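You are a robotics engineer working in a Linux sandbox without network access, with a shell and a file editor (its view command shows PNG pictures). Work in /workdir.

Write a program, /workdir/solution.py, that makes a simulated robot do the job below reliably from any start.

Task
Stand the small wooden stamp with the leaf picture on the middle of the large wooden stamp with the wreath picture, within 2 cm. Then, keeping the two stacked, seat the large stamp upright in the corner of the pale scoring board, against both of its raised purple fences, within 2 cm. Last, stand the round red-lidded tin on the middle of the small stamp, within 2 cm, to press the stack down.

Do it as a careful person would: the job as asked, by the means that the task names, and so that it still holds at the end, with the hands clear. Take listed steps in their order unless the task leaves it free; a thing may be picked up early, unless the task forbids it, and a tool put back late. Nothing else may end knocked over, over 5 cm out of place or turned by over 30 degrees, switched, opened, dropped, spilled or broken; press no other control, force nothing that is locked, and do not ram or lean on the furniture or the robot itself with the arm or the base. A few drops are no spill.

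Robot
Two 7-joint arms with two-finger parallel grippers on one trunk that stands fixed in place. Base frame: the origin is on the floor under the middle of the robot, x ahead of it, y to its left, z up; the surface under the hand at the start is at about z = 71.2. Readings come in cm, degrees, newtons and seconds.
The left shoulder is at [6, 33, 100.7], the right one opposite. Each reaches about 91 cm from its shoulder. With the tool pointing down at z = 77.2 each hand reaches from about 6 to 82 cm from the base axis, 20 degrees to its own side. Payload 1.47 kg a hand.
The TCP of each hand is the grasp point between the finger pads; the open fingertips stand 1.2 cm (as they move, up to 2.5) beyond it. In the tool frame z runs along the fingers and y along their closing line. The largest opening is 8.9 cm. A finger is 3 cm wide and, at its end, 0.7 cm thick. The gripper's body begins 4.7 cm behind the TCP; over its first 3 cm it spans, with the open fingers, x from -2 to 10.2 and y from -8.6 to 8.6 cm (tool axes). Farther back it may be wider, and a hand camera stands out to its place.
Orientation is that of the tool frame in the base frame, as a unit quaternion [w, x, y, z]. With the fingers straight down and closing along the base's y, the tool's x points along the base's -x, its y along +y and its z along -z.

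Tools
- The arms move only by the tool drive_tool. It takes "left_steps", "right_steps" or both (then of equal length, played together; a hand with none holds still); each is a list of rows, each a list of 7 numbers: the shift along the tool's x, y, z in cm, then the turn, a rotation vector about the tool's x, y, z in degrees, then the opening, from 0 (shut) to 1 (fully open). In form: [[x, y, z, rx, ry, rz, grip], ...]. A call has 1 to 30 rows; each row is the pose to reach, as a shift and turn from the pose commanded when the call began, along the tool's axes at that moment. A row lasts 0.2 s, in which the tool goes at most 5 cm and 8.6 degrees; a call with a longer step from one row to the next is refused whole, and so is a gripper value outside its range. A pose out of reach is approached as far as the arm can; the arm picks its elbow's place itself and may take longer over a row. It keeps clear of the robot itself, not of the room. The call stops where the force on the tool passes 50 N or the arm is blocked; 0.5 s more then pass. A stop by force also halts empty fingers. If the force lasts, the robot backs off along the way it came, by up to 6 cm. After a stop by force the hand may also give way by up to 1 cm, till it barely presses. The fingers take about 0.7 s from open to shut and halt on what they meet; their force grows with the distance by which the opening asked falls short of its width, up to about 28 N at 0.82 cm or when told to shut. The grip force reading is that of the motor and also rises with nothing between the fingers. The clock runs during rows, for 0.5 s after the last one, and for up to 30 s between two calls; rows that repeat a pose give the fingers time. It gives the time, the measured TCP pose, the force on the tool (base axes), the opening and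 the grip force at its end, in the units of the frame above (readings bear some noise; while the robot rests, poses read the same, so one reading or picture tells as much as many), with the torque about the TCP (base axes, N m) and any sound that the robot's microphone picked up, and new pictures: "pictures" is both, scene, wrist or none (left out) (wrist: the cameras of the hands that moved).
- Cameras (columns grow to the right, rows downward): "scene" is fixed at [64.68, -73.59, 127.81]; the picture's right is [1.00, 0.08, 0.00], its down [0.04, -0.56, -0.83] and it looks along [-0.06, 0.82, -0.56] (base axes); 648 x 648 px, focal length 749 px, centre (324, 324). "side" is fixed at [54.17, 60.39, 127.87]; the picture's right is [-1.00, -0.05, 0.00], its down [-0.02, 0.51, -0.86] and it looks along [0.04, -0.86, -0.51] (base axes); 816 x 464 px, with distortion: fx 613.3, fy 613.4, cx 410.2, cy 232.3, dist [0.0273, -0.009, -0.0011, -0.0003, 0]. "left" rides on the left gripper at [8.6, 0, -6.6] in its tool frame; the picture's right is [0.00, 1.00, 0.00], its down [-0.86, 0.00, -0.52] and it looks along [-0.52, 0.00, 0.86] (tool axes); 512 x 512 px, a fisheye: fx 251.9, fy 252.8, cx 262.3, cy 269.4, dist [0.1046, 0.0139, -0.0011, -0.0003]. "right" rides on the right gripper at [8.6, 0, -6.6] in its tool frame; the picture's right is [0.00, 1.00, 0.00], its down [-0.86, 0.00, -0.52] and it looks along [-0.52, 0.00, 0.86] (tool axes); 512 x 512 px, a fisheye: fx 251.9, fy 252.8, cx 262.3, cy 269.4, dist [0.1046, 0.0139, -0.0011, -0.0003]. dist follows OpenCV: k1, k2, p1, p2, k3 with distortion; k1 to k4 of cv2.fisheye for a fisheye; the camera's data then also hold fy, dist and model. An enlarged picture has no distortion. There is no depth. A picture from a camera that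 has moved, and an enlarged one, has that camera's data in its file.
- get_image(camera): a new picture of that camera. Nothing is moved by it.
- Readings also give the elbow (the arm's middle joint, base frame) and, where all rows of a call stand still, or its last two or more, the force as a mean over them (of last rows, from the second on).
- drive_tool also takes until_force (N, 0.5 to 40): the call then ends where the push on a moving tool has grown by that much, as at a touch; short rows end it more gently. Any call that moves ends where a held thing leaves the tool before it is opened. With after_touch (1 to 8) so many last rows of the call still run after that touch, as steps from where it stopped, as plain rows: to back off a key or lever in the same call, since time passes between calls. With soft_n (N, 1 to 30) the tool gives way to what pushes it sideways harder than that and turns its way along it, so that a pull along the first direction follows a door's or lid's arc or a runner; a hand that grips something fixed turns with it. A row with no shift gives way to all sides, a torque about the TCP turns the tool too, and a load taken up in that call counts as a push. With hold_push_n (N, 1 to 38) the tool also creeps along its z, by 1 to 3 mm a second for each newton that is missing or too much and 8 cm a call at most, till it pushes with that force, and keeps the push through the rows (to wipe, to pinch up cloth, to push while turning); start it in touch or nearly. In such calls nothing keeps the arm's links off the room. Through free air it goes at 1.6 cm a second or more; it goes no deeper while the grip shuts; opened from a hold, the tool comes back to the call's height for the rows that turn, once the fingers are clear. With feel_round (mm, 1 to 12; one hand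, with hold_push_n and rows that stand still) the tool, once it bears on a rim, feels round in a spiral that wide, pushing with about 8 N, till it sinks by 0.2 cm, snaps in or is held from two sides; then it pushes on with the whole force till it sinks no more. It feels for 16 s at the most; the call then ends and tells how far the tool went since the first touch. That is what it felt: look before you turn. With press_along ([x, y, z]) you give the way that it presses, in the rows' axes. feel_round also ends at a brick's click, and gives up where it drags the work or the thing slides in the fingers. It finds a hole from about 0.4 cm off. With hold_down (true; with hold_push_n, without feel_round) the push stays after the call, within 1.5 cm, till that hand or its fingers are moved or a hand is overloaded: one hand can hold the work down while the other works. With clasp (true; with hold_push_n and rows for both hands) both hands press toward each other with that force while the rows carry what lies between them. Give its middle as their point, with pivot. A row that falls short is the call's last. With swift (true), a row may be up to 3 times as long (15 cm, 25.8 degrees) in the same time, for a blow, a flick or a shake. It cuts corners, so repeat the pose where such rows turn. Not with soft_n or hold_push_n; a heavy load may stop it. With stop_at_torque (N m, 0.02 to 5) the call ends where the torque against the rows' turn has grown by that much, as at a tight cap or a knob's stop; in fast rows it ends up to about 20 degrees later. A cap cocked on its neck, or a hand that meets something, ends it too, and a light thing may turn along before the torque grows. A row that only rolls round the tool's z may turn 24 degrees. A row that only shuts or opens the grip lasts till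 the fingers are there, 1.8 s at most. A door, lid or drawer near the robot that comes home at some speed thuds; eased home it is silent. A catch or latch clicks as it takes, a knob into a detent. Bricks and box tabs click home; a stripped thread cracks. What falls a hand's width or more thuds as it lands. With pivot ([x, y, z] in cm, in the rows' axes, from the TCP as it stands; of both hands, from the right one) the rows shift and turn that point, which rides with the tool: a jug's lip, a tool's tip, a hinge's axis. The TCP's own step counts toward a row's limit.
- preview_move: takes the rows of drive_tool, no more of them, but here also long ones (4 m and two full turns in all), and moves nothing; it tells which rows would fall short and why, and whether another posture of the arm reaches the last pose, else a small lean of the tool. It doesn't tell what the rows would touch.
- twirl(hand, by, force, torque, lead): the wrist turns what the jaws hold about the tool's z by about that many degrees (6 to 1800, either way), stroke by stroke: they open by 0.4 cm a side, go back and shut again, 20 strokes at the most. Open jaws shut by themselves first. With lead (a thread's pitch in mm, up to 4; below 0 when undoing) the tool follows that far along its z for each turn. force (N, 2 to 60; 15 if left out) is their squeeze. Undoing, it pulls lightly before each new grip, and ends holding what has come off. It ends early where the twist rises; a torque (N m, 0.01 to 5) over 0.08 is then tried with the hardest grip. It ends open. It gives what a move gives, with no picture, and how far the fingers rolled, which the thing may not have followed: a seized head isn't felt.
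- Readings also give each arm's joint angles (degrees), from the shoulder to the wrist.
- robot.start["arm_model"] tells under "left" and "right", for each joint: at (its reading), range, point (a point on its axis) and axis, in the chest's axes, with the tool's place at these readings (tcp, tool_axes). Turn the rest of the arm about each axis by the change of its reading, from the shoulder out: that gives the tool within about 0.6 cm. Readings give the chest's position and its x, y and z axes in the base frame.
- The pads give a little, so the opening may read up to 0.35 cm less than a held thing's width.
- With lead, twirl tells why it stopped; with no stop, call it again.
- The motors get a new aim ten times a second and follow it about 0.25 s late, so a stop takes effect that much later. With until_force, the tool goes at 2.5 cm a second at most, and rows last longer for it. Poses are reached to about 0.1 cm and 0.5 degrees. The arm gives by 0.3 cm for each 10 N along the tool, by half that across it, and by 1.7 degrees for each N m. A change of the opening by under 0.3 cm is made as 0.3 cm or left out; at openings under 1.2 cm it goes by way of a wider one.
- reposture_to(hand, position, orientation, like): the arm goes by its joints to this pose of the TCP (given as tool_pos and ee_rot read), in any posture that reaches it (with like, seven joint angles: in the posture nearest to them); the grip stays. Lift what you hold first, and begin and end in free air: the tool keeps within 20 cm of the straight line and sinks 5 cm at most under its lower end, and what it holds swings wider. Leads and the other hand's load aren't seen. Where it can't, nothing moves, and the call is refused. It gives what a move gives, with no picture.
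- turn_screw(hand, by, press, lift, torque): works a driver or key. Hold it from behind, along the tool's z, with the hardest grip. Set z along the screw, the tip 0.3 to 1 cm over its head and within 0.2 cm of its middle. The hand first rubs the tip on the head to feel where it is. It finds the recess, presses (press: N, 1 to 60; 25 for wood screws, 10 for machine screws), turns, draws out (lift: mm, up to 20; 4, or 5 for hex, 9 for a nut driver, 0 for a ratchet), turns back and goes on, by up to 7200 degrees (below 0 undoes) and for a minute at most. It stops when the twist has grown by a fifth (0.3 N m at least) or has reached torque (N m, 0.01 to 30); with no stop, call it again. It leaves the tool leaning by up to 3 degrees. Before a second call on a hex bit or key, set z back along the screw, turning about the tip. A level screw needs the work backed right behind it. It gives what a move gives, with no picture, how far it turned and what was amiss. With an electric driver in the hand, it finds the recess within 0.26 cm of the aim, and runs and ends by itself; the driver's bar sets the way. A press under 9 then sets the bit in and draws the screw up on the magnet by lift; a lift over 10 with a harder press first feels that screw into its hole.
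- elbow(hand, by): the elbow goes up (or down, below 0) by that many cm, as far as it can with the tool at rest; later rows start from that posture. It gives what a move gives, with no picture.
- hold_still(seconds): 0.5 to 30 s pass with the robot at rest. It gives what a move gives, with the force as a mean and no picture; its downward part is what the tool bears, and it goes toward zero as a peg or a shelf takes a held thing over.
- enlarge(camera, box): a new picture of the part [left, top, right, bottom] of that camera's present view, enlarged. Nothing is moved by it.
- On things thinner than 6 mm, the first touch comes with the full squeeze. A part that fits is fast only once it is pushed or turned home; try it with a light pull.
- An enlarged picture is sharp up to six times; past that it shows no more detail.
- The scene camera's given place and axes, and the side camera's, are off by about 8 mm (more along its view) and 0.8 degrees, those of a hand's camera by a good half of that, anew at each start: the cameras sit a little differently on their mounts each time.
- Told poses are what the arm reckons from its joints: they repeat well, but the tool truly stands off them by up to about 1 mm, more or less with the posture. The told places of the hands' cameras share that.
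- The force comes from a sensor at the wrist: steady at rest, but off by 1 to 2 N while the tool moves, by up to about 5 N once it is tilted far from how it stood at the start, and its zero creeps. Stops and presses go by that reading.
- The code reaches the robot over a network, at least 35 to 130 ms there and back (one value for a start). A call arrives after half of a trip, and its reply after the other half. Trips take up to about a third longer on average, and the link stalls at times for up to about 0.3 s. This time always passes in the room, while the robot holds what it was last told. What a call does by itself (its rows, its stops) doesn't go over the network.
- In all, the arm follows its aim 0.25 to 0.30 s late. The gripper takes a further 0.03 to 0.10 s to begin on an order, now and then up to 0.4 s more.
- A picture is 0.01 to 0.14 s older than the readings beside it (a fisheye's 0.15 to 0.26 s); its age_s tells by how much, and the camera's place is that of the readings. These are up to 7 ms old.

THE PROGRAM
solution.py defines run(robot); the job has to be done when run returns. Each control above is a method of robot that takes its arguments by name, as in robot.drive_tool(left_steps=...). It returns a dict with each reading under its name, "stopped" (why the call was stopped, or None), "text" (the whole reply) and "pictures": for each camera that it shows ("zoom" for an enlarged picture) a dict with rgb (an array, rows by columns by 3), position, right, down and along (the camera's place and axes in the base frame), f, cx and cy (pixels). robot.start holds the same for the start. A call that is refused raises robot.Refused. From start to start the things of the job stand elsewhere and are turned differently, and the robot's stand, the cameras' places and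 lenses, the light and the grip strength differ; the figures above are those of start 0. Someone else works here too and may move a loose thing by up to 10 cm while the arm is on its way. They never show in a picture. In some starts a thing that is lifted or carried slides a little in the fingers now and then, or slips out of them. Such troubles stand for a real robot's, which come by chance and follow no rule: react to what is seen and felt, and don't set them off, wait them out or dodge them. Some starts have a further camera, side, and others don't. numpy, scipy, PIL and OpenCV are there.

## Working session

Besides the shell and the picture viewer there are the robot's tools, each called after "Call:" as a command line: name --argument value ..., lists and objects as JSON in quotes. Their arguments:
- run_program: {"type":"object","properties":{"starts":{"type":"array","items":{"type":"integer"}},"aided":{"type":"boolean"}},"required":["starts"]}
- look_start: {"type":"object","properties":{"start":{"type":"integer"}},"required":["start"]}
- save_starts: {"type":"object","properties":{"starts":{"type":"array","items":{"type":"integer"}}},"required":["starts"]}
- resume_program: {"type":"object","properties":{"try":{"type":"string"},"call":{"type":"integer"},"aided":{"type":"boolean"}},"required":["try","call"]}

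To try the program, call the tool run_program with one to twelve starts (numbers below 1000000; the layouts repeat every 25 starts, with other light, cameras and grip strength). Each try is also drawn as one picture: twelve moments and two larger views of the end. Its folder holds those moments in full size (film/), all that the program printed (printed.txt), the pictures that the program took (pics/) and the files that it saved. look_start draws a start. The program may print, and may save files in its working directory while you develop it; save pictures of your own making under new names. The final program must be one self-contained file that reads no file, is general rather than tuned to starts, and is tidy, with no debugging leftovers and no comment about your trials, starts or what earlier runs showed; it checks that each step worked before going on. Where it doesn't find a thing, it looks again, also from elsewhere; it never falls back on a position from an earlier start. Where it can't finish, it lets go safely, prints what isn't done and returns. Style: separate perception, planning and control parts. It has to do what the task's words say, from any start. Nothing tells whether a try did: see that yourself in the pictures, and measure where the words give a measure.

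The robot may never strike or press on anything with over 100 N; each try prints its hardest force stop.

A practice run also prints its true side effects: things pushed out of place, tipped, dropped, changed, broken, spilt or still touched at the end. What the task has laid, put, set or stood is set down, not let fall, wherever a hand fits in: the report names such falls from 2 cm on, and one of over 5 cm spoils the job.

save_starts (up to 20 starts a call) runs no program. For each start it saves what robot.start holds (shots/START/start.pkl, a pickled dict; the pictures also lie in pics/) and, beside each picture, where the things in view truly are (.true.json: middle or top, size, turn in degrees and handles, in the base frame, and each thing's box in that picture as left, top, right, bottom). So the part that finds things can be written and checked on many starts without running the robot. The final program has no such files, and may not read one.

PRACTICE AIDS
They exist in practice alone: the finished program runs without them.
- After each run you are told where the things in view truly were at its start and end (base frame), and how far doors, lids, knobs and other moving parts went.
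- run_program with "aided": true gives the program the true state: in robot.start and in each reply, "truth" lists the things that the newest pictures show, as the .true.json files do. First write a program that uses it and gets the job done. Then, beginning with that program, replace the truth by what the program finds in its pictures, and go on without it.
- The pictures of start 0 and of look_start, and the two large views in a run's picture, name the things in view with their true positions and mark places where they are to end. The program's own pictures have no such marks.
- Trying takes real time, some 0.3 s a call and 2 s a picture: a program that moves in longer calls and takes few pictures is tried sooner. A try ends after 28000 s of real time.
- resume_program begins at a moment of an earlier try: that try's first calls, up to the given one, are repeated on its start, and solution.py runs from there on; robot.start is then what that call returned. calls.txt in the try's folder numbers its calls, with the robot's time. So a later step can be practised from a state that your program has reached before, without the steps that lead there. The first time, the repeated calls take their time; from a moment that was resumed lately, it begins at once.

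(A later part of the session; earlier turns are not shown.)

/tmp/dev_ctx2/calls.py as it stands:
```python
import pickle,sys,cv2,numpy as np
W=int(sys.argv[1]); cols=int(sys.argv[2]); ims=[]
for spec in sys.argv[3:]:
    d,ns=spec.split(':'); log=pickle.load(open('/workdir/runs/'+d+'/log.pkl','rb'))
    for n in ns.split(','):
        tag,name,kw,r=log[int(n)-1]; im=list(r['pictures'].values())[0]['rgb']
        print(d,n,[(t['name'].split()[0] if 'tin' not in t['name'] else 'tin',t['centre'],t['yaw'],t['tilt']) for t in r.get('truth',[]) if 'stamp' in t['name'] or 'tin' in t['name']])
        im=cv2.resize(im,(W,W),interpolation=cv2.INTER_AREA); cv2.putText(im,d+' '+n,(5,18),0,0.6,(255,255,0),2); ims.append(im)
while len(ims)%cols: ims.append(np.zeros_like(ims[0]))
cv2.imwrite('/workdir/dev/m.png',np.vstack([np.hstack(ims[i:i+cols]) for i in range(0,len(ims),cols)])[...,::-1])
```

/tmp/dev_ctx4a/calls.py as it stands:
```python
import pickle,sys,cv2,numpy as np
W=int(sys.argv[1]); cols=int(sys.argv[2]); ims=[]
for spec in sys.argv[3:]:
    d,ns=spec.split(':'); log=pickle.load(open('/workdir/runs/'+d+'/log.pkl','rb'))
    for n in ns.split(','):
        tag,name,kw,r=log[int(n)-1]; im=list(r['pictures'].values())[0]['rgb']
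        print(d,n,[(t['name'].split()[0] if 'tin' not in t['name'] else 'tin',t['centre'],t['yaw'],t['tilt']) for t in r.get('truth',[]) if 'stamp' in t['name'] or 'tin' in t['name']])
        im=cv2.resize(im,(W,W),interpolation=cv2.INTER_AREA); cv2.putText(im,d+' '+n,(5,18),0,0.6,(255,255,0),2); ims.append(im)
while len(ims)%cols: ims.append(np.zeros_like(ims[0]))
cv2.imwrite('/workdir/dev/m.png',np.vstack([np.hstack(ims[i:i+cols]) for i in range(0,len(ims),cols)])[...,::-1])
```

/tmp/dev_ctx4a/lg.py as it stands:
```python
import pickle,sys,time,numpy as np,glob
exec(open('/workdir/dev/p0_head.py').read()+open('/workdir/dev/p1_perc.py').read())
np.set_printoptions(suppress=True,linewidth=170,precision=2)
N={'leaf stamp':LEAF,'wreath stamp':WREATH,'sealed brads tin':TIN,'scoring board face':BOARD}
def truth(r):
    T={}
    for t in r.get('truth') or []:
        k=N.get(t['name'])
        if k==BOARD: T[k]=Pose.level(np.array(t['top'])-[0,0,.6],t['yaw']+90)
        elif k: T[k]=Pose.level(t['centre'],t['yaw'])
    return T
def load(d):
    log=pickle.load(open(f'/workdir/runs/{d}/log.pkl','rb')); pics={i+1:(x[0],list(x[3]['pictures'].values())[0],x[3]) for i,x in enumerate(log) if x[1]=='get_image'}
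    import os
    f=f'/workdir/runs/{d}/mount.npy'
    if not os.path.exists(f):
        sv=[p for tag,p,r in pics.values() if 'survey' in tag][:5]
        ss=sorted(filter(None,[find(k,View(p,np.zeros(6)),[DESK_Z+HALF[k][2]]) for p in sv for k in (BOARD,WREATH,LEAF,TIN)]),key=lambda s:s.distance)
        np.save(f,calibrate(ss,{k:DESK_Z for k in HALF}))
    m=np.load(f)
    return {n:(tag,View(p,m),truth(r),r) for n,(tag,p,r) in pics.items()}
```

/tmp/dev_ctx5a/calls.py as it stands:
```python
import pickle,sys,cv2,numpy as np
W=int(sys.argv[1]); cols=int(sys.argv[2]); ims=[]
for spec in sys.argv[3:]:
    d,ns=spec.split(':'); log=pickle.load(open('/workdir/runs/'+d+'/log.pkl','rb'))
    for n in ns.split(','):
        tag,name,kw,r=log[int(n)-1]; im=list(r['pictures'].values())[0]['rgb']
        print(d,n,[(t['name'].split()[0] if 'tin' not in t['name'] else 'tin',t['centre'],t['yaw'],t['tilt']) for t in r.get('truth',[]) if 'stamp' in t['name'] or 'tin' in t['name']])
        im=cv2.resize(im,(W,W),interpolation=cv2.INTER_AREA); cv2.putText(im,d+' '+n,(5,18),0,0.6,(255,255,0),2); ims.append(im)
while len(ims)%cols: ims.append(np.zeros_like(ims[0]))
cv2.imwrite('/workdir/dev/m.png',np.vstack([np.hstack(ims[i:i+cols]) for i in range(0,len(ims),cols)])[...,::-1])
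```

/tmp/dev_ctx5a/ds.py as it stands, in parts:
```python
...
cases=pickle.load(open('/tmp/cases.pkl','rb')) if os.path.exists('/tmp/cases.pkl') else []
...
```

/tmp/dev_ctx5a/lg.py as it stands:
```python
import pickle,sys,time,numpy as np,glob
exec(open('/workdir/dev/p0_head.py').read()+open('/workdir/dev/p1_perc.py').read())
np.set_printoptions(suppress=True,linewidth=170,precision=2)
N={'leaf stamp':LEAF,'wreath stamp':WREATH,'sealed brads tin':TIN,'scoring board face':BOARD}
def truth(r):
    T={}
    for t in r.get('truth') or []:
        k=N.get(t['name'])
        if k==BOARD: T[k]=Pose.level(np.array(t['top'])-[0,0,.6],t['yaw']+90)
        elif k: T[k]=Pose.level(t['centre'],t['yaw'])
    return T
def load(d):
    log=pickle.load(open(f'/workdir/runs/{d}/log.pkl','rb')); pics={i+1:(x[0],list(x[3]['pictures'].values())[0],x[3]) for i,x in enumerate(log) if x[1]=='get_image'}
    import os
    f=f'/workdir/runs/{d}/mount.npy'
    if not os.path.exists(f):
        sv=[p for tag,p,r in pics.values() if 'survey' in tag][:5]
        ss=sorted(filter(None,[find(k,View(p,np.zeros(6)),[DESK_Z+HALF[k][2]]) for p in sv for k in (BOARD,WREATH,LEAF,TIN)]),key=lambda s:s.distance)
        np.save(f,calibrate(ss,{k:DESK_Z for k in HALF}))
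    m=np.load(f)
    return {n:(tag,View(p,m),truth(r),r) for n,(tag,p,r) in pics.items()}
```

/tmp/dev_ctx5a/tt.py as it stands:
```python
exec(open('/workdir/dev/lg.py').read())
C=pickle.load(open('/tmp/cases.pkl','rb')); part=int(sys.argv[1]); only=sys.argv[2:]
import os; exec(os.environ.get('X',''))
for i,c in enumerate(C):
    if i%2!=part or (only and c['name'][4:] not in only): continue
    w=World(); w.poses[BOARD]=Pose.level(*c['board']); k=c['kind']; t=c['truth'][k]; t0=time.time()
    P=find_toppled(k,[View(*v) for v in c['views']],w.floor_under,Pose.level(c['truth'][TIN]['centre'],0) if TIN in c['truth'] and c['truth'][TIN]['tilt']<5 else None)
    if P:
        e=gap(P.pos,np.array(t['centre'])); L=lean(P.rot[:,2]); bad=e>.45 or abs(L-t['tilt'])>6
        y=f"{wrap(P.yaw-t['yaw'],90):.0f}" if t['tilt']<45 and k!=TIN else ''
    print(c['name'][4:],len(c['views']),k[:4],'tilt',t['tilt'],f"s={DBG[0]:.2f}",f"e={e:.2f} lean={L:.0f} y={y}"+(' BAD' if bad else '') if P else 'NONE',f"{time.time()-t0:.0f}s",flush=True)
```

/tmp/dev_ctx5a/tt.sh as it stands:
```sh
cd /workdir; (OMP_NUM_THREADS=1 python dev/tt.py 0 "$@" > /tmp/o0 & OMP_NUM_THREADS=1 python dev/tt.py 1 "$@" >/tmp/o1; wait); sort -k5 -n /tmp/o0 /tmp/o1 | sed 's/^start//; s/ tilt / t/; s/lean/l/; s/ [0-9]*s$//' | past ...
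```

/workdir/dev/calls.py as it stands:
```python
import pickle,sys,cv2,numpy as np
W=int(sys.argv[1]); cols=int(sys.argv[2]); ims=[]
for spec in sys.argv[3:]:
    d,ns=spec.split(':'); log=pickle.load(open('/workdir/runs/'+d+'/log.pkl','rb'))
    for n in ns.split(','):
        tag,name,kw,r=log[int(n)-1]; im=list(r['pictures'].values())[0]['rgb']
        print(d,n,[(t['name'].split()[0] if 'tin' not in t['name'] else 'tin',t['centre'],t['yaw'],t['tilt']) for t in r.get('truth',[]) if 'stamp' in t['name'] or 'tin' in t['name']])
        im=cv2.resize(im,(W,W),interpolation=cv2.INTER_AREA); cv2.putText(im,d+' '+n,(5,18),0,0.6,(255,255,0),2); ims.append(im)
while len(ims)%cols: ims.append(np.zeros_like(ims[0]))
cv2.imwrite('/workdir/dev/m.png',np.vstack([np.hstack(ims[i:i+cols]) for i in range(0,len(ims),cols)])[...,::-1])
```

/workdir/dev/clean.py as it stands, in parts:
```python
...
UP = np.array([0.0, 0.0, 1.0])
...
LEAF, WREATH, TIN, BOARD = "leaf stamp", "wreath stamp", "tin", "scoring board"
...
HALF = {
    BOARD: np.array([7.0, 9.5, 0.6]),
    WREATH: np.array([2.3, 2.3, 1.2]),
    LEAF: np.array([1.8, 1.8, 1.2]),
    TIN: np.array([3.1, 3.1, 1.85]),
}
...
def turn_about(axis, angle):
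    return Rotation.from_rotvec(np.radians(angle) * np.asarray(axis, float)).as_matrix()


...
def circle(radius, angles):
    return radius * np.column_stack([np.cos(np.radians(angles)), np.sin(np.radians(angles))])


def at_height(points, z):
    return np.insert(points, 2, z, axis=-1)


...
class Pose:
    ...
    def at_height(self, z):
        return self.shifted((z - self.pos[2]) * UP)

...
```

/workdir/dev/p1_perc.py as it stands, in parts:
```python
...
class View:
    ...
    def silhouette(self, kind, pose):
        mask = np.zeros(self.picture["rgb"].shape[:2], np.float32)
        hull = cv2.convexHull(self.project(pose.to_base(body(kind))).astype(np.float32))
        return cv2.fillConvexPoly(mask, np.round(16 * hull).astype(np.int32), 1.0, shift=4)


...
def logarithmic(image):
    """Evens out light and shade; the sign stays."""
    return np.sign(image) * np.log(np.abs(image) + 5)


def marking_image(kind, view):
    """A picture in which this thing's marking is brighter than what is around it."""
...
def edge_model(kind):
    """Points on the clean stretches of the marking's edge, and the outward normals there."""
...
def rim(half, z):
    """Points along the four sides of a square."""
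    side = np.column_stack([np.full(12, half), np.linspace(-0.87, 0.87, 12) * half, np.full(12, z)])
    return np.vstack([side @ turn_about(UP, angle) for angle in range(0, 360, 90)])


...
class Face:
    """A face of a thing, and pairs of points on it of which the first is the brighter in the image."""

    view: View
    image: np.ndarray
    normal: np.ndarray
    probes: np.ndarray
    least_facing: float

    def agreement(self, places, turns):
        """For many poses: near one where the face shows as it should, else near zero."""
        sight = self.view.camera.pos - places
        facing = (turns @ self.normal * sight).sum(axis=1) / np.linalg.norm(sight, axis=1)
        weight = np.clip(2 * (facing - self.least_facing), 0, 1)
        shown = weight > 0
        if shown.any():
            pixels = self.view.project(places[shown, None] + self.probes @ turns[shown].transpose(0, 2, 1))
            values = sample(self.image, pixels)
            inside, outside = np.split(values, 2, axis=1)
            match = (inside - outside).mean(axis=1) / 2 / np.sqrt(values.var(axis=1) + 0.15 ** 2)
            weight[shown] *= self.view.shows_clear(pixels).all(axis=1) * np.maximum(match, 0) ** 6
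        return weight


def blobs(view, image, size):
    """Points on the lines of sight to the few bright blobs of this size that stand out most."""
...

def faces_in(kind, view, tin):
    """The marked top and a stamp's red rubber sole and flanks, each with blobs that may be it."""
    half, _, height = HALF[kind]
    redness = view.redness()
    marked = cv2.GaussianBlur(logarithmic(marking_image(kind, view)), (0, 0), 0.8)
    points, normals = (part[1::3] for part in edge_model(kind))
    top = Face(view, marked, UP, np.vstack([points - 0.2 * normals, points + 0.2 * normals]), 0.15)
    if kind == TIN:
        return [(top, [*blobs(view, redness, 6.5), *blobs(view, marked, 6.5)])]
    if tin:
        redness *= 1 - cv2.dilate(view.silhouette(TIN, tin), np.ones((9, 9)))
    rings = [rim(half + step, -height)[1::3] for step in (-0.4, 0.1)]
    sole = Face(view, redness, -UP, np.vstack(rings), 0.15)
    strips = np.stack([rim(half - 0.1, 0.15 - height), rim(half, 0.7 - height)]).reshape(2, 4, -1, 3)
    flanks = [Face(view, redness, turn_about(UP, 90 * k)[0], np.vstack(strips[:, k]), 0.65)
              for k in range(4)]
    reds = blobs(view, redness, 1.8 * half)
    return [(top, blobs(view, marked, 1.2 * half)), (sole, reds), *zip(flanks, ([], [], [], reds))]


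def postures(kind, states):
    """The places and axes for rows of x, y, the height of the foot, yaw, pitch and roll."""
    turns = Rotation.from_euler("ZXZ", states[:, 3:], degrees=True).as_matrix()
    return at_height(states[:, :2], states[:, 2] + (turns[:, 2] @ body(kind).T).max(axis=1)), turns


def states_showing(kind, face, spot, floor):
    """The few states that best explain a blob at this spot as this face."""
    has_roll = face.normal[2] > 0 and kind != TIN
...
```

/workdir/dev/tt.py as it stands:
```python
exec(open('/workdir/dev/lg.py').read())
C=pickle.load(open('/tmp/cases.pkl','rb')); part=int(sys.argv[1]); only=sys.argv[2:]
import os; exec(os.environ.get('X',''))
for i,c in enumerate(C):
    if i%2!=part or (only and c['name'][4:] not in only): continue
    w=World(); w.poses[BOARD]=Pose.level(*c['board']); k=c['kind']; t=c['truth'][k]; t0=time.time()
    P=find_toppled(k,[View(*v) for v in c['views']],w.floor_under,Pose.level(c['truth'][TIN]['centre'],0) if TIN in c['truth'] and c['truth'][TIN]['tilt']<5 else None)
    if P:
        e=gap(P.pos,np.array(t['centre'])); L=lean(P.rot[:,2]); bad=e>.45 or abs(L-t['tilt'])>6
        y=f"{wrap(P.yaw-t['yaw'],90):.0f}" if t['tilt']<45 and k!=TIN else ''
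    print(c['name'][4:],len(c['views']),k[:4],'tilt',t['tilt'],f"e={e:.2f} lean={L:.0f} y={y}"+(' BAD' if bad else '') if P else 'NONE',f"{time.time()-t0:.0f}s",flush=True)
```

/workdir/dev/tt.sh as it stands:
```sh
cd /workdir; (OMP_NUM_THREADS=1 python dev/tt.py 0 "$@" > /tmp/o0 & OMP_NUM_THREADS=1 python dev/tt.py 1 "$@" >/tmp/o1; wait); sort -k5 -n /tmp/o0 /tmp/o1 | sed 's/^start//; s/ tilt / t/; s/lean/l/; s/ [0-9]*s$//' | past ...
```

```bash
cd /workdir; grep TOPPLED runs/016_start33/trace.txt | cut -c1-170; tail -30 runs/016_start33/trace.txt | grep look | cut -c1-200; python - <<'EOF'
import pickle
log=pickle.load(open('/workdir/runs/016_start33/log.pkl','rb'))
print([(i+1,x[0].split('>')[1]) for i,x in enumerate(log) if x[1]=='get_image' and i>240])
EOF
cat dev/ds.py dev/dv.py
```

```text
   TOPPLED 59 7 leaf stamp ([65.8, -4.6, 74.0], 112, 93) truth (array([65.7, -4.6, 74.2]), -160.0, 90)
   TOPPLED 80 7 leaf stamp ([65.9, -4.7, 74.2], -66, 93) truth (array([65.7, -4.6, 74.2]), -160.0, 90)
   TOPPLED 151 7 leaf stamp ([59.4, -8.7, 75.0], 105, 14) truth (array([59.4, -8.7, 75.3]), -165.0, 17)
   TOPPLED 188 7 wreath stamp ([60.1, -8.7, 72.8], 108, 16) truth (array([60.1, -8.6, 73. ]), 20.0, 17)
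   TOPPLED 280 7 tin None truth (array([ 70.7, -18.6,  74.2]), 50.0, 180)
   TOPPLED 295 5 tin None truth (array([ 70.7, -18.6,  74.2]), 50.0, 180)
   TOPPLED 322 7 tin None truth (array([ 70.7, -18.6,  74.2]), 50.0, 180)
   TOPPLED 337 5 tin None truth (array([ 70.7, -18.6,  74.2]), 50.0, 180)
   TOPPLED 364 7 tin None truth (array([ 70.7, -18.6,  74.2]), 50.0, 180)
312 review>look_around>views_from>pictures_from>travel>move t=468.4 r p=[54.27, -14.91, 83.22] o=8.67 g=0.1 F=[0.5, 0.3, -0.4] q=[-62, 53, 80, 136, -107, 38, 71] el=[22, -52, 118] 
315 review>look_around>views_from>pictures_from>travel>move t=471.0 r p=[67.59, -26.63, 83.32] o=8.67 g=0.1 F=[0.6, 0.2, -0.2] q=[-60, 81, 83, 96, -55, 57, -51] el=[25, -56, 104] 
318 review>look_around>views_from>pictures_from>travel>move t=474.6 r p=[74.53, 0.97, 85.54] o=8.67 g=0.1 F=[0.2, 0.7, -0.2] q=[-5, 78, 74, 49, -54, 65, -39] el=[35, -31, 105] 
321 review>look_around>views_from>pictures_from>travel>move t=477.4 r p=[68.49, -9.62, 89.6] o=8.67 g=0.1 F=[0.6, 0.1, -0.3] q=[-33, 49, 66, 101, -72, 40, 43] el=[28, -42, 118] 
   look 337 review>views_from>pictures_from: scor [70.3, -9.9, 71.8] e=[-0.0, -0.1, -0.0] y=0 | leaf [73.7, -4.1, 76.0] e=[0.1, -0.1, -0.1] y=-0
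   look 337 review>views_from>pictures_from: scor [70.0, -10.1, 71.8] e=[-0.3, -0.3, -0.0] y=-0 | leaf [73.7, -4.1, 76.0] e=[0.1, -0.1, -0.1] y=-0
   look 337 review>views_from>pictures_from: scor [70.4, -9.9, 71.8] e=[0.1, -0.1, -0.0] y=0 | leaf [73.7, -4.1, 76.0] e=[0.1, -0.1, -0.1] y=-0
   look 337 review>views_from>pictures_from: scor [70.3, -9.8, 71.8] e=[-0.0, -0.0, -0.0] y=-0 | leaf [73.7, -4.1, 76.0] e=[0.1, -0.1, -0.1] y=0
   look 337 review>views_from>pictures_from: scor [70.4, -9.7, 71.8] e=[0.1, 0.1, -0.0] y=0 | leaf [73.7, -4.1, 76.0] e=[0.1, -0.1, -0.1] y=0
339 review>look_down>views_from>pictures_from>travel>move t=505.1 r p=[68.57, -9.48, 94.44] o=8.67 g=0.1 F=[0.2, 0.4, -0.8] q=[-36, 48, 73, 99, -68, 46, 39] el=[28, -42, 119] 
   look 340 review>look_down>views_from>pictures_from: scor [70.5, -9.9, 71.8] e=[0.2, -0.1, -0.0] y=-0 | wrea [73.8, -4.4, 73.6] e=[0.1, -0.2, -0.1] y=0 | leaf [73.7, -4.1, 76.0] e=[0.1, -0.1, -0.1] 
342 review>look_down>views_from>pictures_from>travel>move t=509.3 r p=[69.79, -5.68, 90.73] o=8.67 g=0.1 F=[0.3, 0.3, -0.1] q=[-27, 53, 67, 94, -71, 44, 40] el=[30, -40, 117] 
   look 343 review>look_down>views_from>pictures_from: scor [70.4, -9.6, 71.8] e=[0.1, 0.2, 0.0] y=0 | wrea [73.7, -3.9, 73.6] e=[-0.0, 0.3, -0.1] y=2 | leaf [73.7, -3.9, 76.0] e=[0.1, 0.1, -0.1] y=0
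345 review>look_around>views_from>pictures_from>travel>move t=514.3 r p=[56.43, 2.82, 83.26] o=8.67 g=0.0 F=[0.1, -0.1, -0.1] q=[8, 48, 52, 94, -77, 74, 122] el=[29, -26, 118] 
348 review>look_around>views_from>pictures_from>travel>move t=517.9 r p=[80.03, -13.12, 85.4] o=8.67 g=0.1 F=[0.0, 0.2, -0.3] q=[2, 68, 47, 47, -70, 71, 77] el=[34, -28, 108] 
351 review>look_around>views_from>pictures_from>travel>move t=520.5 r p=[80.88, -4.81, 84.89] o=8.67 g=0.2 F=[0.3, -0.1, -0.1] q=[-4, 74, 60, 51, -68, 54, 23] el=[35, -30, 106] 
354 review>look_around>views_from>pictures_from>travel>move t=524.2 r p=[54.18, -14.71, 83.32] o=8.67 g=0.0 F=[0.4, 0.4, -0.3] q=[-55, 36, 71, 134, -103, 23, 76] el=[21, -45, 123] 
357 review>look_around>views_from>pictures_from>travel>move t=526.9 r p=[67.57, -26.65, 83.36] o=8.67 g=0.2 F=[0.6, 0.2, 0.2] q=[-60, 77, 80, 96, -50, 54, -53] el=[25, -55, 106] 
360 review>look_around>views_from>pictures_from>travel>move t=530.7 r p=[74.75, 0.77, 85.61] o=8.67 g=0.0 F=[0.2, 0.0, 0.0] q=[-5, 76, 69, 49, -50, 63, -40] el=[35, -30, 106] 
363 review>look_around>views_from>pictures_from>travel>move t=533.4 r p=[68.38, -9.57, 89.65] o=8.67 g=0.0 F=[0.3, 0.2, 0.0] q=[-30, 44, 60, 102, -66, 35, 41] el=[27, -40, 120] 
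[(244, 'confirm'), (247, 'confirm'), (256, 'look_down'), (259, 'look_down'), (262, 'look_around'), (265, 'look_around'), (268, 'look_around'), (271, 'look_around'), (274, 'look_around'), (277, 'look_around'), (280, 'look_around'), (283, 'views_from'), (286, 'views_from'), (289, 'views_from'), (292, 'views_from'), (295, 'views_from'), (298, 'look_down'), (301, 'look_down'), (304, 'look_around'), (307, 'look_around'), (310, 'look_around'), (313, 'look_around'), (316, 'look_around'), (319, 'look_around'), (322, 'look_around'), (325, 'views_from'), (328, 'views_from'), (331, 'views_from'), (334, 'views_from'), (337, 'views_from'), (340, 'look_down'), (343, 'look_down'), (346, 'look_around'), (349, 'look_around'), (352, 'look_around'), (355, 'look_around'), (358, 'look_around'), (361, 'look_around'), (364, 'look_around')]
# collect the toppled-search cases into one small pickle
exec(open('/workdir/dev/lg.py').read())
import re,os
cases=pickle.load(open('/tmp/cases.pkl','rb')) if os.path.exists('/tmp/cases.pkl') else []
for d in sys.argv[1:]:
    d=os.path.basename(d); P=load(d); log=pickle.load(open(f'/workdir/runs/{d}/log.pkl','rb')); last=None
    for l in open(f'/workdir/runs/{d}/trace.txt'):
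        m=re.match(r'\s+TOPPLED (\d+) (\d+) (leaf stamp|wreath stamp|tin)',l)
        if m:
            n,c,k=int(m[1]),int(m[2]),m[3]; ns=[i for i in sorted(P) if i<=n][-c:]
            T={}
            for i in ns:
                for t in P[i][3]['truth']:
                    if t['name'] in N: T[N[t['name']]]=t
            if k not in T: continue
            key=(k,c,tuple(np.round(T[k]['centre'])),T[k]['tilt']//5)
            if key==last: continue
            last=key
            B=[P[i][2][BOARD] for i in sorted(P) if i<=n and BOARD in P[i][2]][-1]
            cases.append(dict(name=f'{d}:{n}',kind=k,views=[(P[i][1].picture,np.load(f'/workdir/runs/{d}/mount.npy')) for i in ns],truth=T,board=(B.pos,B.yaw)))
pickle.dump(cases,open('/tmp/cases.pkl','wb')); print(len(cases))
exec(open('/workdir/dev/lg.py').read())
C={c['name']:c for c in pickle.load(open('/tmp/cases.pkl','rb'))}; rows=[]
for n in sys.argv[1:]:
    c=C[n]; p=np.array(c['truth'][c['kind']]['centre']); t=[]
    for pic,m in c['views']:
        v=View(pic,m); q=v.project(p).astype(int); im=cv2.copyMakeBorder(pic['rgb'],300,300,300,300,0)[q[1]+255:q[1]+345,q[0]+255:q[0]+345]
        im=cv2.resize(im,None,fx=2,fy=2,interpolation=cv2.INTER_CUBIC); cv2.putText(im,f"{q[0]},{q[1]} {int(v.shows_clear(q*1.0))}",(2,12),0,.4,(0,255,0)); t.append(im)
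    rows.append(np.hstack(t+[0*t[0]]*(7-len(t))))
cv2.imwrite('/workdir/dev/m.png',np.vstack(rows)[...,::-1])
```

```bash
cd /workdir; python dev/calls.py 400 4 016_start33:259,262,265,268,271,274,277,280 >/dev/null; grep -h "TOPPLED.*tin\|tin.*tilt" runs/*/trace.txt | grep -o "tin .*" | grep -o "truth.*\|tilt[0-9]*" | sort | uniq -c | sort -rn | head; grep -l "tin slipped\|INJECT tin" runs/*/printed.txt
```

```text
     16 tilt
      5 truth (array([69.8, -7.7, 75.6]), -55.0, 33)
      5 truth (array([ 70.7, -18.6,  74.2]), 50.0, 180)
      3 tilt3
      1 truth (array([ 76. , -17.5,  73. ]), 133.0, 0)
runs/015_start33/printed.txt
runs/016_start33/printed.txt
```

View /workdir/dev/m.png

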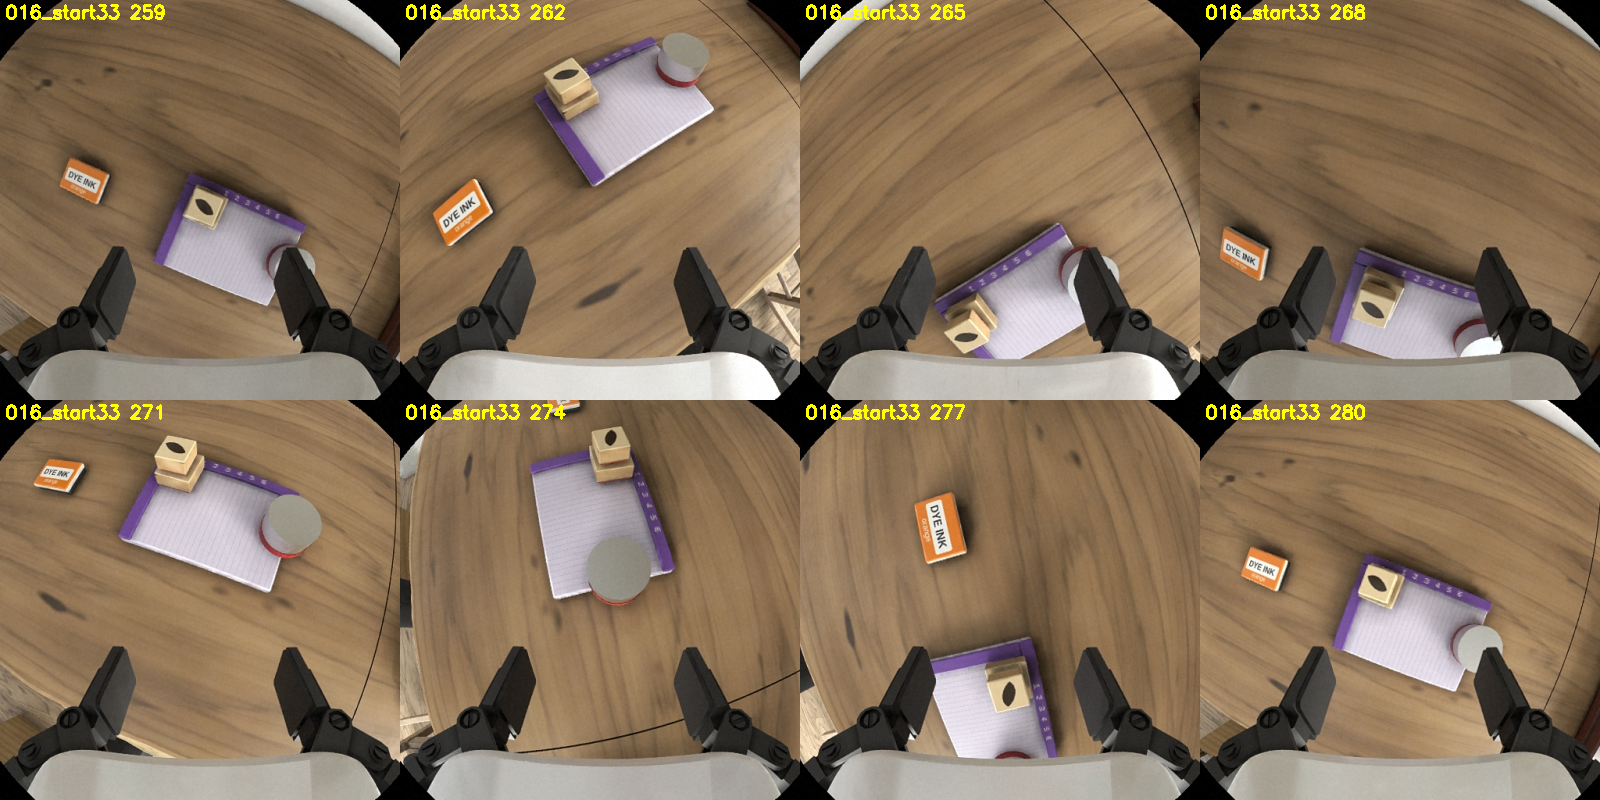

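```bash
cd /workdir; python dev/ds.py runs/016_*; cd dev; python - <<'EOF'
p=open('p1_perc.py').read()
a=p.index('def faces_in('); b=p.index('def postures(')
p=p[:a]+'''def faces_in(kind, view, tin):
    """The marked top and the red parts of a thing, each with the blobs that may be it."""
    half, _, height = HALF[kind]
    redness = view.redness()
    marked = cv2.GaussianBlur(logarithmic(marking_image(kind, view)), (0, 0), 0.8)
    points, normals = (part[1::3] for part in edge_model(kind))
    top = Face(view, marked, UP, np.vstack([points - 0.2 * normals, points + 0.2 * normals]), 0.15)

    def flanks(strip, count, least_facing, spots):
        """The faces all round the thing; `strip` lies on the one that looks along its y."""
        turns = [turn_about(UP, 360 * k / count) for k in range(count)]
        return [(Face(view, redness, turn[1], strip @ turn, least_facing), [] if k else spots)
                for k, turn in enumerate(turns)]

    if kind == TIN:
        reds, arc = blobs(view, redness, 6.5), circle(half, np.arange(55, 126, 10))
        lid = np.vstack([at_height(arc, height - depth) for depth in (0.35, 0.65, -0.3, 1.3)])
        return [(top, [*reds, *blobs(view, marked, 6.5)]), *flanks(lid, 8, 0.3, reds)]
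    if tin:
        redness *= 1 - cv2.dilate(view.silhouette(TIN, tin), np.ones((9, 9)))
    reds = blobs(view, redness, 1.8 * half)
    sole = np.vstack([rim(half + step, -height)[1::3] for step in (-0.4, 0.1)])
    rubber = np.vstack([rim(half - 0.1, 0.15 - height)[36:], rim(half, 0.7 - height)[36:]])
    return [(top, blobs(view, marked, 1.2 * half)), (Face(view, redness, -UP, sole, 0.15), reds),
            *flanks(rubber, 4, 0.65, reds)]


'''+p[b:]
open('p1_perc.py','w').write(p)
EOF
sed -i 's/    if score < 0.55:\n        return None/&/' p1_perc.py
python - <<'EOF'
exec(open('/workdir/dev/lg.py').read())
print(rim(1.8,0)[36:38])
print([c['name'] for c in pickle.load(open('/tmp/cases.pkl','rb')) if c['kind']==TIN])
EOF
python dv.py 016_start33:280 016_start33:295 015_start33:234
```

```text
64
[[1.57 1.8  0.  ]
 [1.28 1.8  0.  ]]
['015_start33:234', '015_start33:249', '015_start33:273', '015_start33:288', '015_start33:312', '016_start25:447', '016_start33:280', '016_start33:295', '016_start33:322', '016_start33:337', '016_start33:364']
```

View /workdir/dev/m.png

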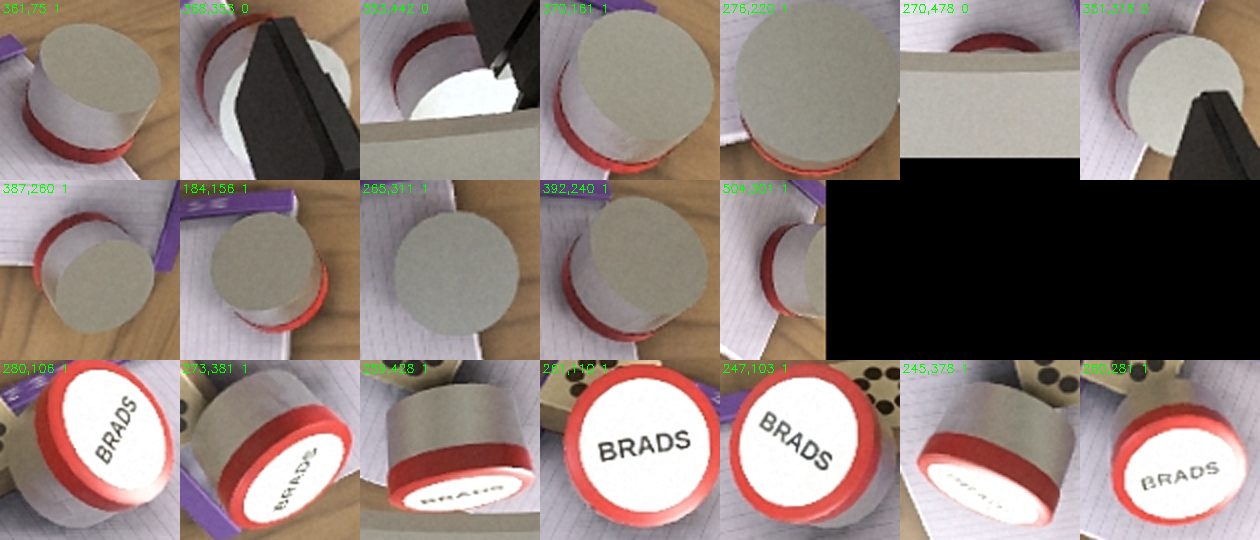

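```bash
cd /workdir/dev; sed -i 's/f"e={e:.2f} lean/f"s={S[0]:.2f} e={e:.2f} lean/' tt.py; python - <<'EOF'
p=open('tt.py').read()
p=p.replace("import os;","S=[0]\nimport inspect\nsrc=open('/workdir/dev/p1_perc.py').read(); exec(src[src.index('def find_toppled'):src.index('def calibrate')].replace('    if score < 0.55','    S[0]=score\\n    if score < 0.55'))\nimport os;")
p=p.replace("else 'NONE'","else f'NONE {S[0]:.2f}'")
open('tt.py','w').write(p)
EOF
sed -i "s/c\['name'\]\[4:\]/c['name'][1:].replace('_start','_')/g" tt.py; time sh tt.sh
```

```text
15_25:510 7 leaf t0 s=4.66 e=0.14 l=2 y=-0	15_25:652 7 leaf t0 s=4.54 e=0.12 l=1 y=-1
15_31:199 7 wrea t0 s=3.81 e=0.10 l=1 y=-3	15_31:77 7 leaf t0 s=4.62 e=0.08 l=1 y=-2
15_33:158 7 leaf t0 s=4.07 e=0.21 l=1 y=-2	15_38:203 7 wrea t0 s=3.34 e=0.08 l=0 y=-2
15_38:72 7 leaf t0 s=3.87 e=0.07 l=1 y=-0	15_41:57 7 leaf t0 s=4.67 e=0.21 l=1 y=-2
15_41:96 7 leaf t0 s=4.18 e=0.18 l=3 y=-0	16_25:370 7 leaf t0 s=4.45 e=0.05 l=2 y=-2
16_25:447 7 tin t0 s=2.87 e=0.04 l=1 y=	16_28:76 7 leaf t0 s=4.55 e=0.17 l=0 y=-1
16_7:365 7 leaf t0 s=4.30 e=0.10 l=2 y=-1	16_28:244 7 wrea t17 s=2.68 e=0.11 l=18 y=-3
16_33:151 7 leaf t17 s=4.53 e=0.26 l=14 y=-0	16_33:188 7 wrea t17 s=3.30 e=0.26 l=16 y=-2
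16_25:315 7 wrea t21 s=2.13 e=0.11 l=22 y=-1	16_28:100 7 wrea t21 s=3.08 e=0.25 l=22 y=-1
15_25:255 7 leaf t22 s=4.49 e=0.15 l=22 y=-2	15_25:691 7 leaf t22 s=3.67 e=0.17 l=15 y=1 BAD
15_25:766 7 leaf t22 s=3.91 e=0.36 l=15 y=-1 BAD	15_25:318 7 leaf t23 s=3.98 e=0.16 l=20 y=-2
15_25:339 7 wrea t23 NONE 0.54	15_25:378 7 leaf t23 s=3.49 e=0.13 l=21 y=-2
15_25:450 7 leaf t23 s=3.11 e=0.26 l=19 y=-1	15_41:200 7 wrea t23 s=2.41 e=0.13 l=24 y=-2
16_7:296 7 wrea t24 s=2.64 e=0.08 l=25 y=0	15_25:114 7 wrea t26 s=1.64 e=0.28 l=24 y=-3
15_28:345 7 wrea t29 s=3.22 e=0.15 l=29 y=-3	15_31:160 7 wrea t30 s=3.05 e=0.08 l=31 y=-6
15_33:114 7 wrea t32 s=2.26 e=0.26 l=32 y=-0	15_33:234 7 tin t33 s=4.24 e=0.23 l=35 y=
15_33:249 5 tin t33 s=3.02 e=0.27 l=93 y= BAD	15_33:273 7 tin t33 s=4.18 e=0.22 l=34 y=
15_33:288 5 tin t33 s=3.16 e=0.39 l=98 y= BAD	15_33:312 7 tin t33 s=4.19 e=0.19 l=36 y=
16_25:76 7 wrea t63 s=1.48 e=0.52 l=78 y= BAD	15_25:155 7 leaf t90 s=1.12 e=0.58 l=78 y= BAD
15_25:170 5 leaf t90 s=1.06 e=0.15 l=93 y=	15_25:194 7 leaf t90 s=2.12 e=0.20 l=90 y=
15_25:554 7 leaf t90 s=1.44 e=0.26 l=91 y=	15_25:73 7 leaf t90 s=1.63 e=0.55 l=89 y= BAD
15_28:102 7 leaf t90 s=1.59 e=0.53 l=79 y= BAD	15_28:219 7 leaf t90 s=2.09 e=0.19 l=92 y=
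15_28:59 7 leaf t90 s=1.43 e=0.40 l=80 y= BAD	15_28:74 5 leaf t90 s=0.70 e=2.21 l=91 y= BAD
15_31:122 7 leaf t90 s=1.58 e=0.12 l=91 y=	15_33:76 7 leaf t90 s=1.85 e=0.15 l=90 y=
15_38:165 7 leaf t90 s=1.76 e=0.07 l=86 y=	15_41:159 7 leaf t90 s=2.28 e=0.17 l=90 y=
16_25:149 7 leaf t90 s=1.42 e=0.38 l=91 y=	16_25:213 7 leaf t90 s=2.06 e=0.12 l=93 y=
16_25:249 7 leaf t90 s=2.67 e=0.18 l=93 y=	16_28:175 7 leaf t90 s=0.95 e=0.48 l=82 y= BAD
16_33:59 7 leaf t90 s=2.75 e=0.28 l=93 y=	16_7:142 7 leaf t90 s=1.76 e=0.11 l=91 y=
16_7:252 7 leaf t90 s=1.68 e=0.21 l=86 y=	15_28:178 7 leaf t180 s=3.20 e=0.27 l=180 y=
16_33:280 7 tin t180 s=1.07 e=2.05 l=8 y= BAD	16_33:295 5 tin t180 s=1.21 e=1.73 l=7 y= BAD
16_33:322 7 tin t180 s=2.19 e=0.68 l=167 y= BAD	16_33:337 5 tin t180 s=2.85 e=0.17 l=167 y= BAD
16_33:364 7 tin t180 s=2.32 e=0.68 l=167 y= BAD	16_7:77 7 leaf t180 s=2.02 e=0.24 l=178 y=
real	2m34.823s
user	4m39.127s
sys	0m7.179s
```

```bash
cd /workdir/dev; python - <<'EOF'
p=open('p1_perc.py').read()
p=p.replace('''    least_facing: float

''','''    least_facing: float
    penalty: float = 0.0

''')
p=p.replace('''"""For many poses: near one where the face shows as it should, else near zero."""''','''"""For many poses: near one where the face shows as it should; it pays the penalty if in view."""''')
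p=p.replace("* np.maximum(match, 0) ** 6","* (np.maximum(match, 0) ** 6 - self.penalty)")
p=p.replace("return [(top, [*reds,","return [(replace(top, penalty=0.3), [*reds,")
open('p1_perc.py','w').write(p)
EOF
T="15_33:234 15_33:249 15_33:273 15_33:288 15_33:312 16_25:447 16_33:280 16_33:295 16_33:322 16_33:337 16_33:364"; echo $T > /tmp/tins; time sh tt.sh $T; sed -i 's/(0.35, 0.65, -0.3, 1.3)/(0.25, 0.75, -0.2, 1.2)/' p1_perc.py;  sh tt.sh $T
```

```text
16_25:447 7 tin t0 s=1.66 e=0.07 l=0 y=	15_33:234 7 tin t33 s=2.62 e=0.18 l=94 y= BAD
15_33:249 5 tin t33 s=3.01 e=0.34 l=98 y= BAD	15_33:273 7 tin t33 s=2.39 e=0.25 l=96 y= BAD
15_33:288 5 tin t33 s=3.16 e=0.39 l=98 y= BAD	15_33:312 7 tin t33 s=2.64 e=0.48 l=100 y= BAD
16_33:280 7 tin t180 s=2.31 e=0.38 l=168 y= BAD	16_33:295 5 tin t180 s=2.68 e=0.33 l=170 y= BAD
16_33:322 7 tin t180 s=2.19 e=0.68 l=167 y= BAD	16_33:337 5 tin t180 s=2.85 e=0.17 l=167 y= BAD
16_33:364 7 tin t180 s=2.32 e=0.68 l=167 y= BAD	
16_25:447 7 tin t0 s=1.64 e=0.02 l=1 y=	15_33:234 7 tin t33 s=1.13 e=2.28 l=100 y= BAD
15_33:249 5 tin t33 s=1.92 e=0.44 l=101 y= BAD	15_33:273 7 tin t33 s=0.79 e=4.04 l=102 y= BAD
15_33:288 5 tin t33 s=2.02 e=0.46 l=93 y= BAD	15_33:312 7 tin t33 s=0.96 e=3.35 l=86 y= BAD
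16_33:280 7 tin t180 s=1.90 e=0.31 l=173 y= BAD	16_33:295 5 tin t180 s=2.29 e=0.44 l=171 y= BAD
16_33:322 7 tin t180 s=1.49 e=1.40 l=172 y= BAD	16_33:337 5 tin t180 s=2.12 e=0.31 l=176 y=
16_33:364 7 tin t180 s=1.62 e=0.12 l=174 y= BAD	
real	0m47.111s
user	1m2.779s
sys	0m2.270s
```

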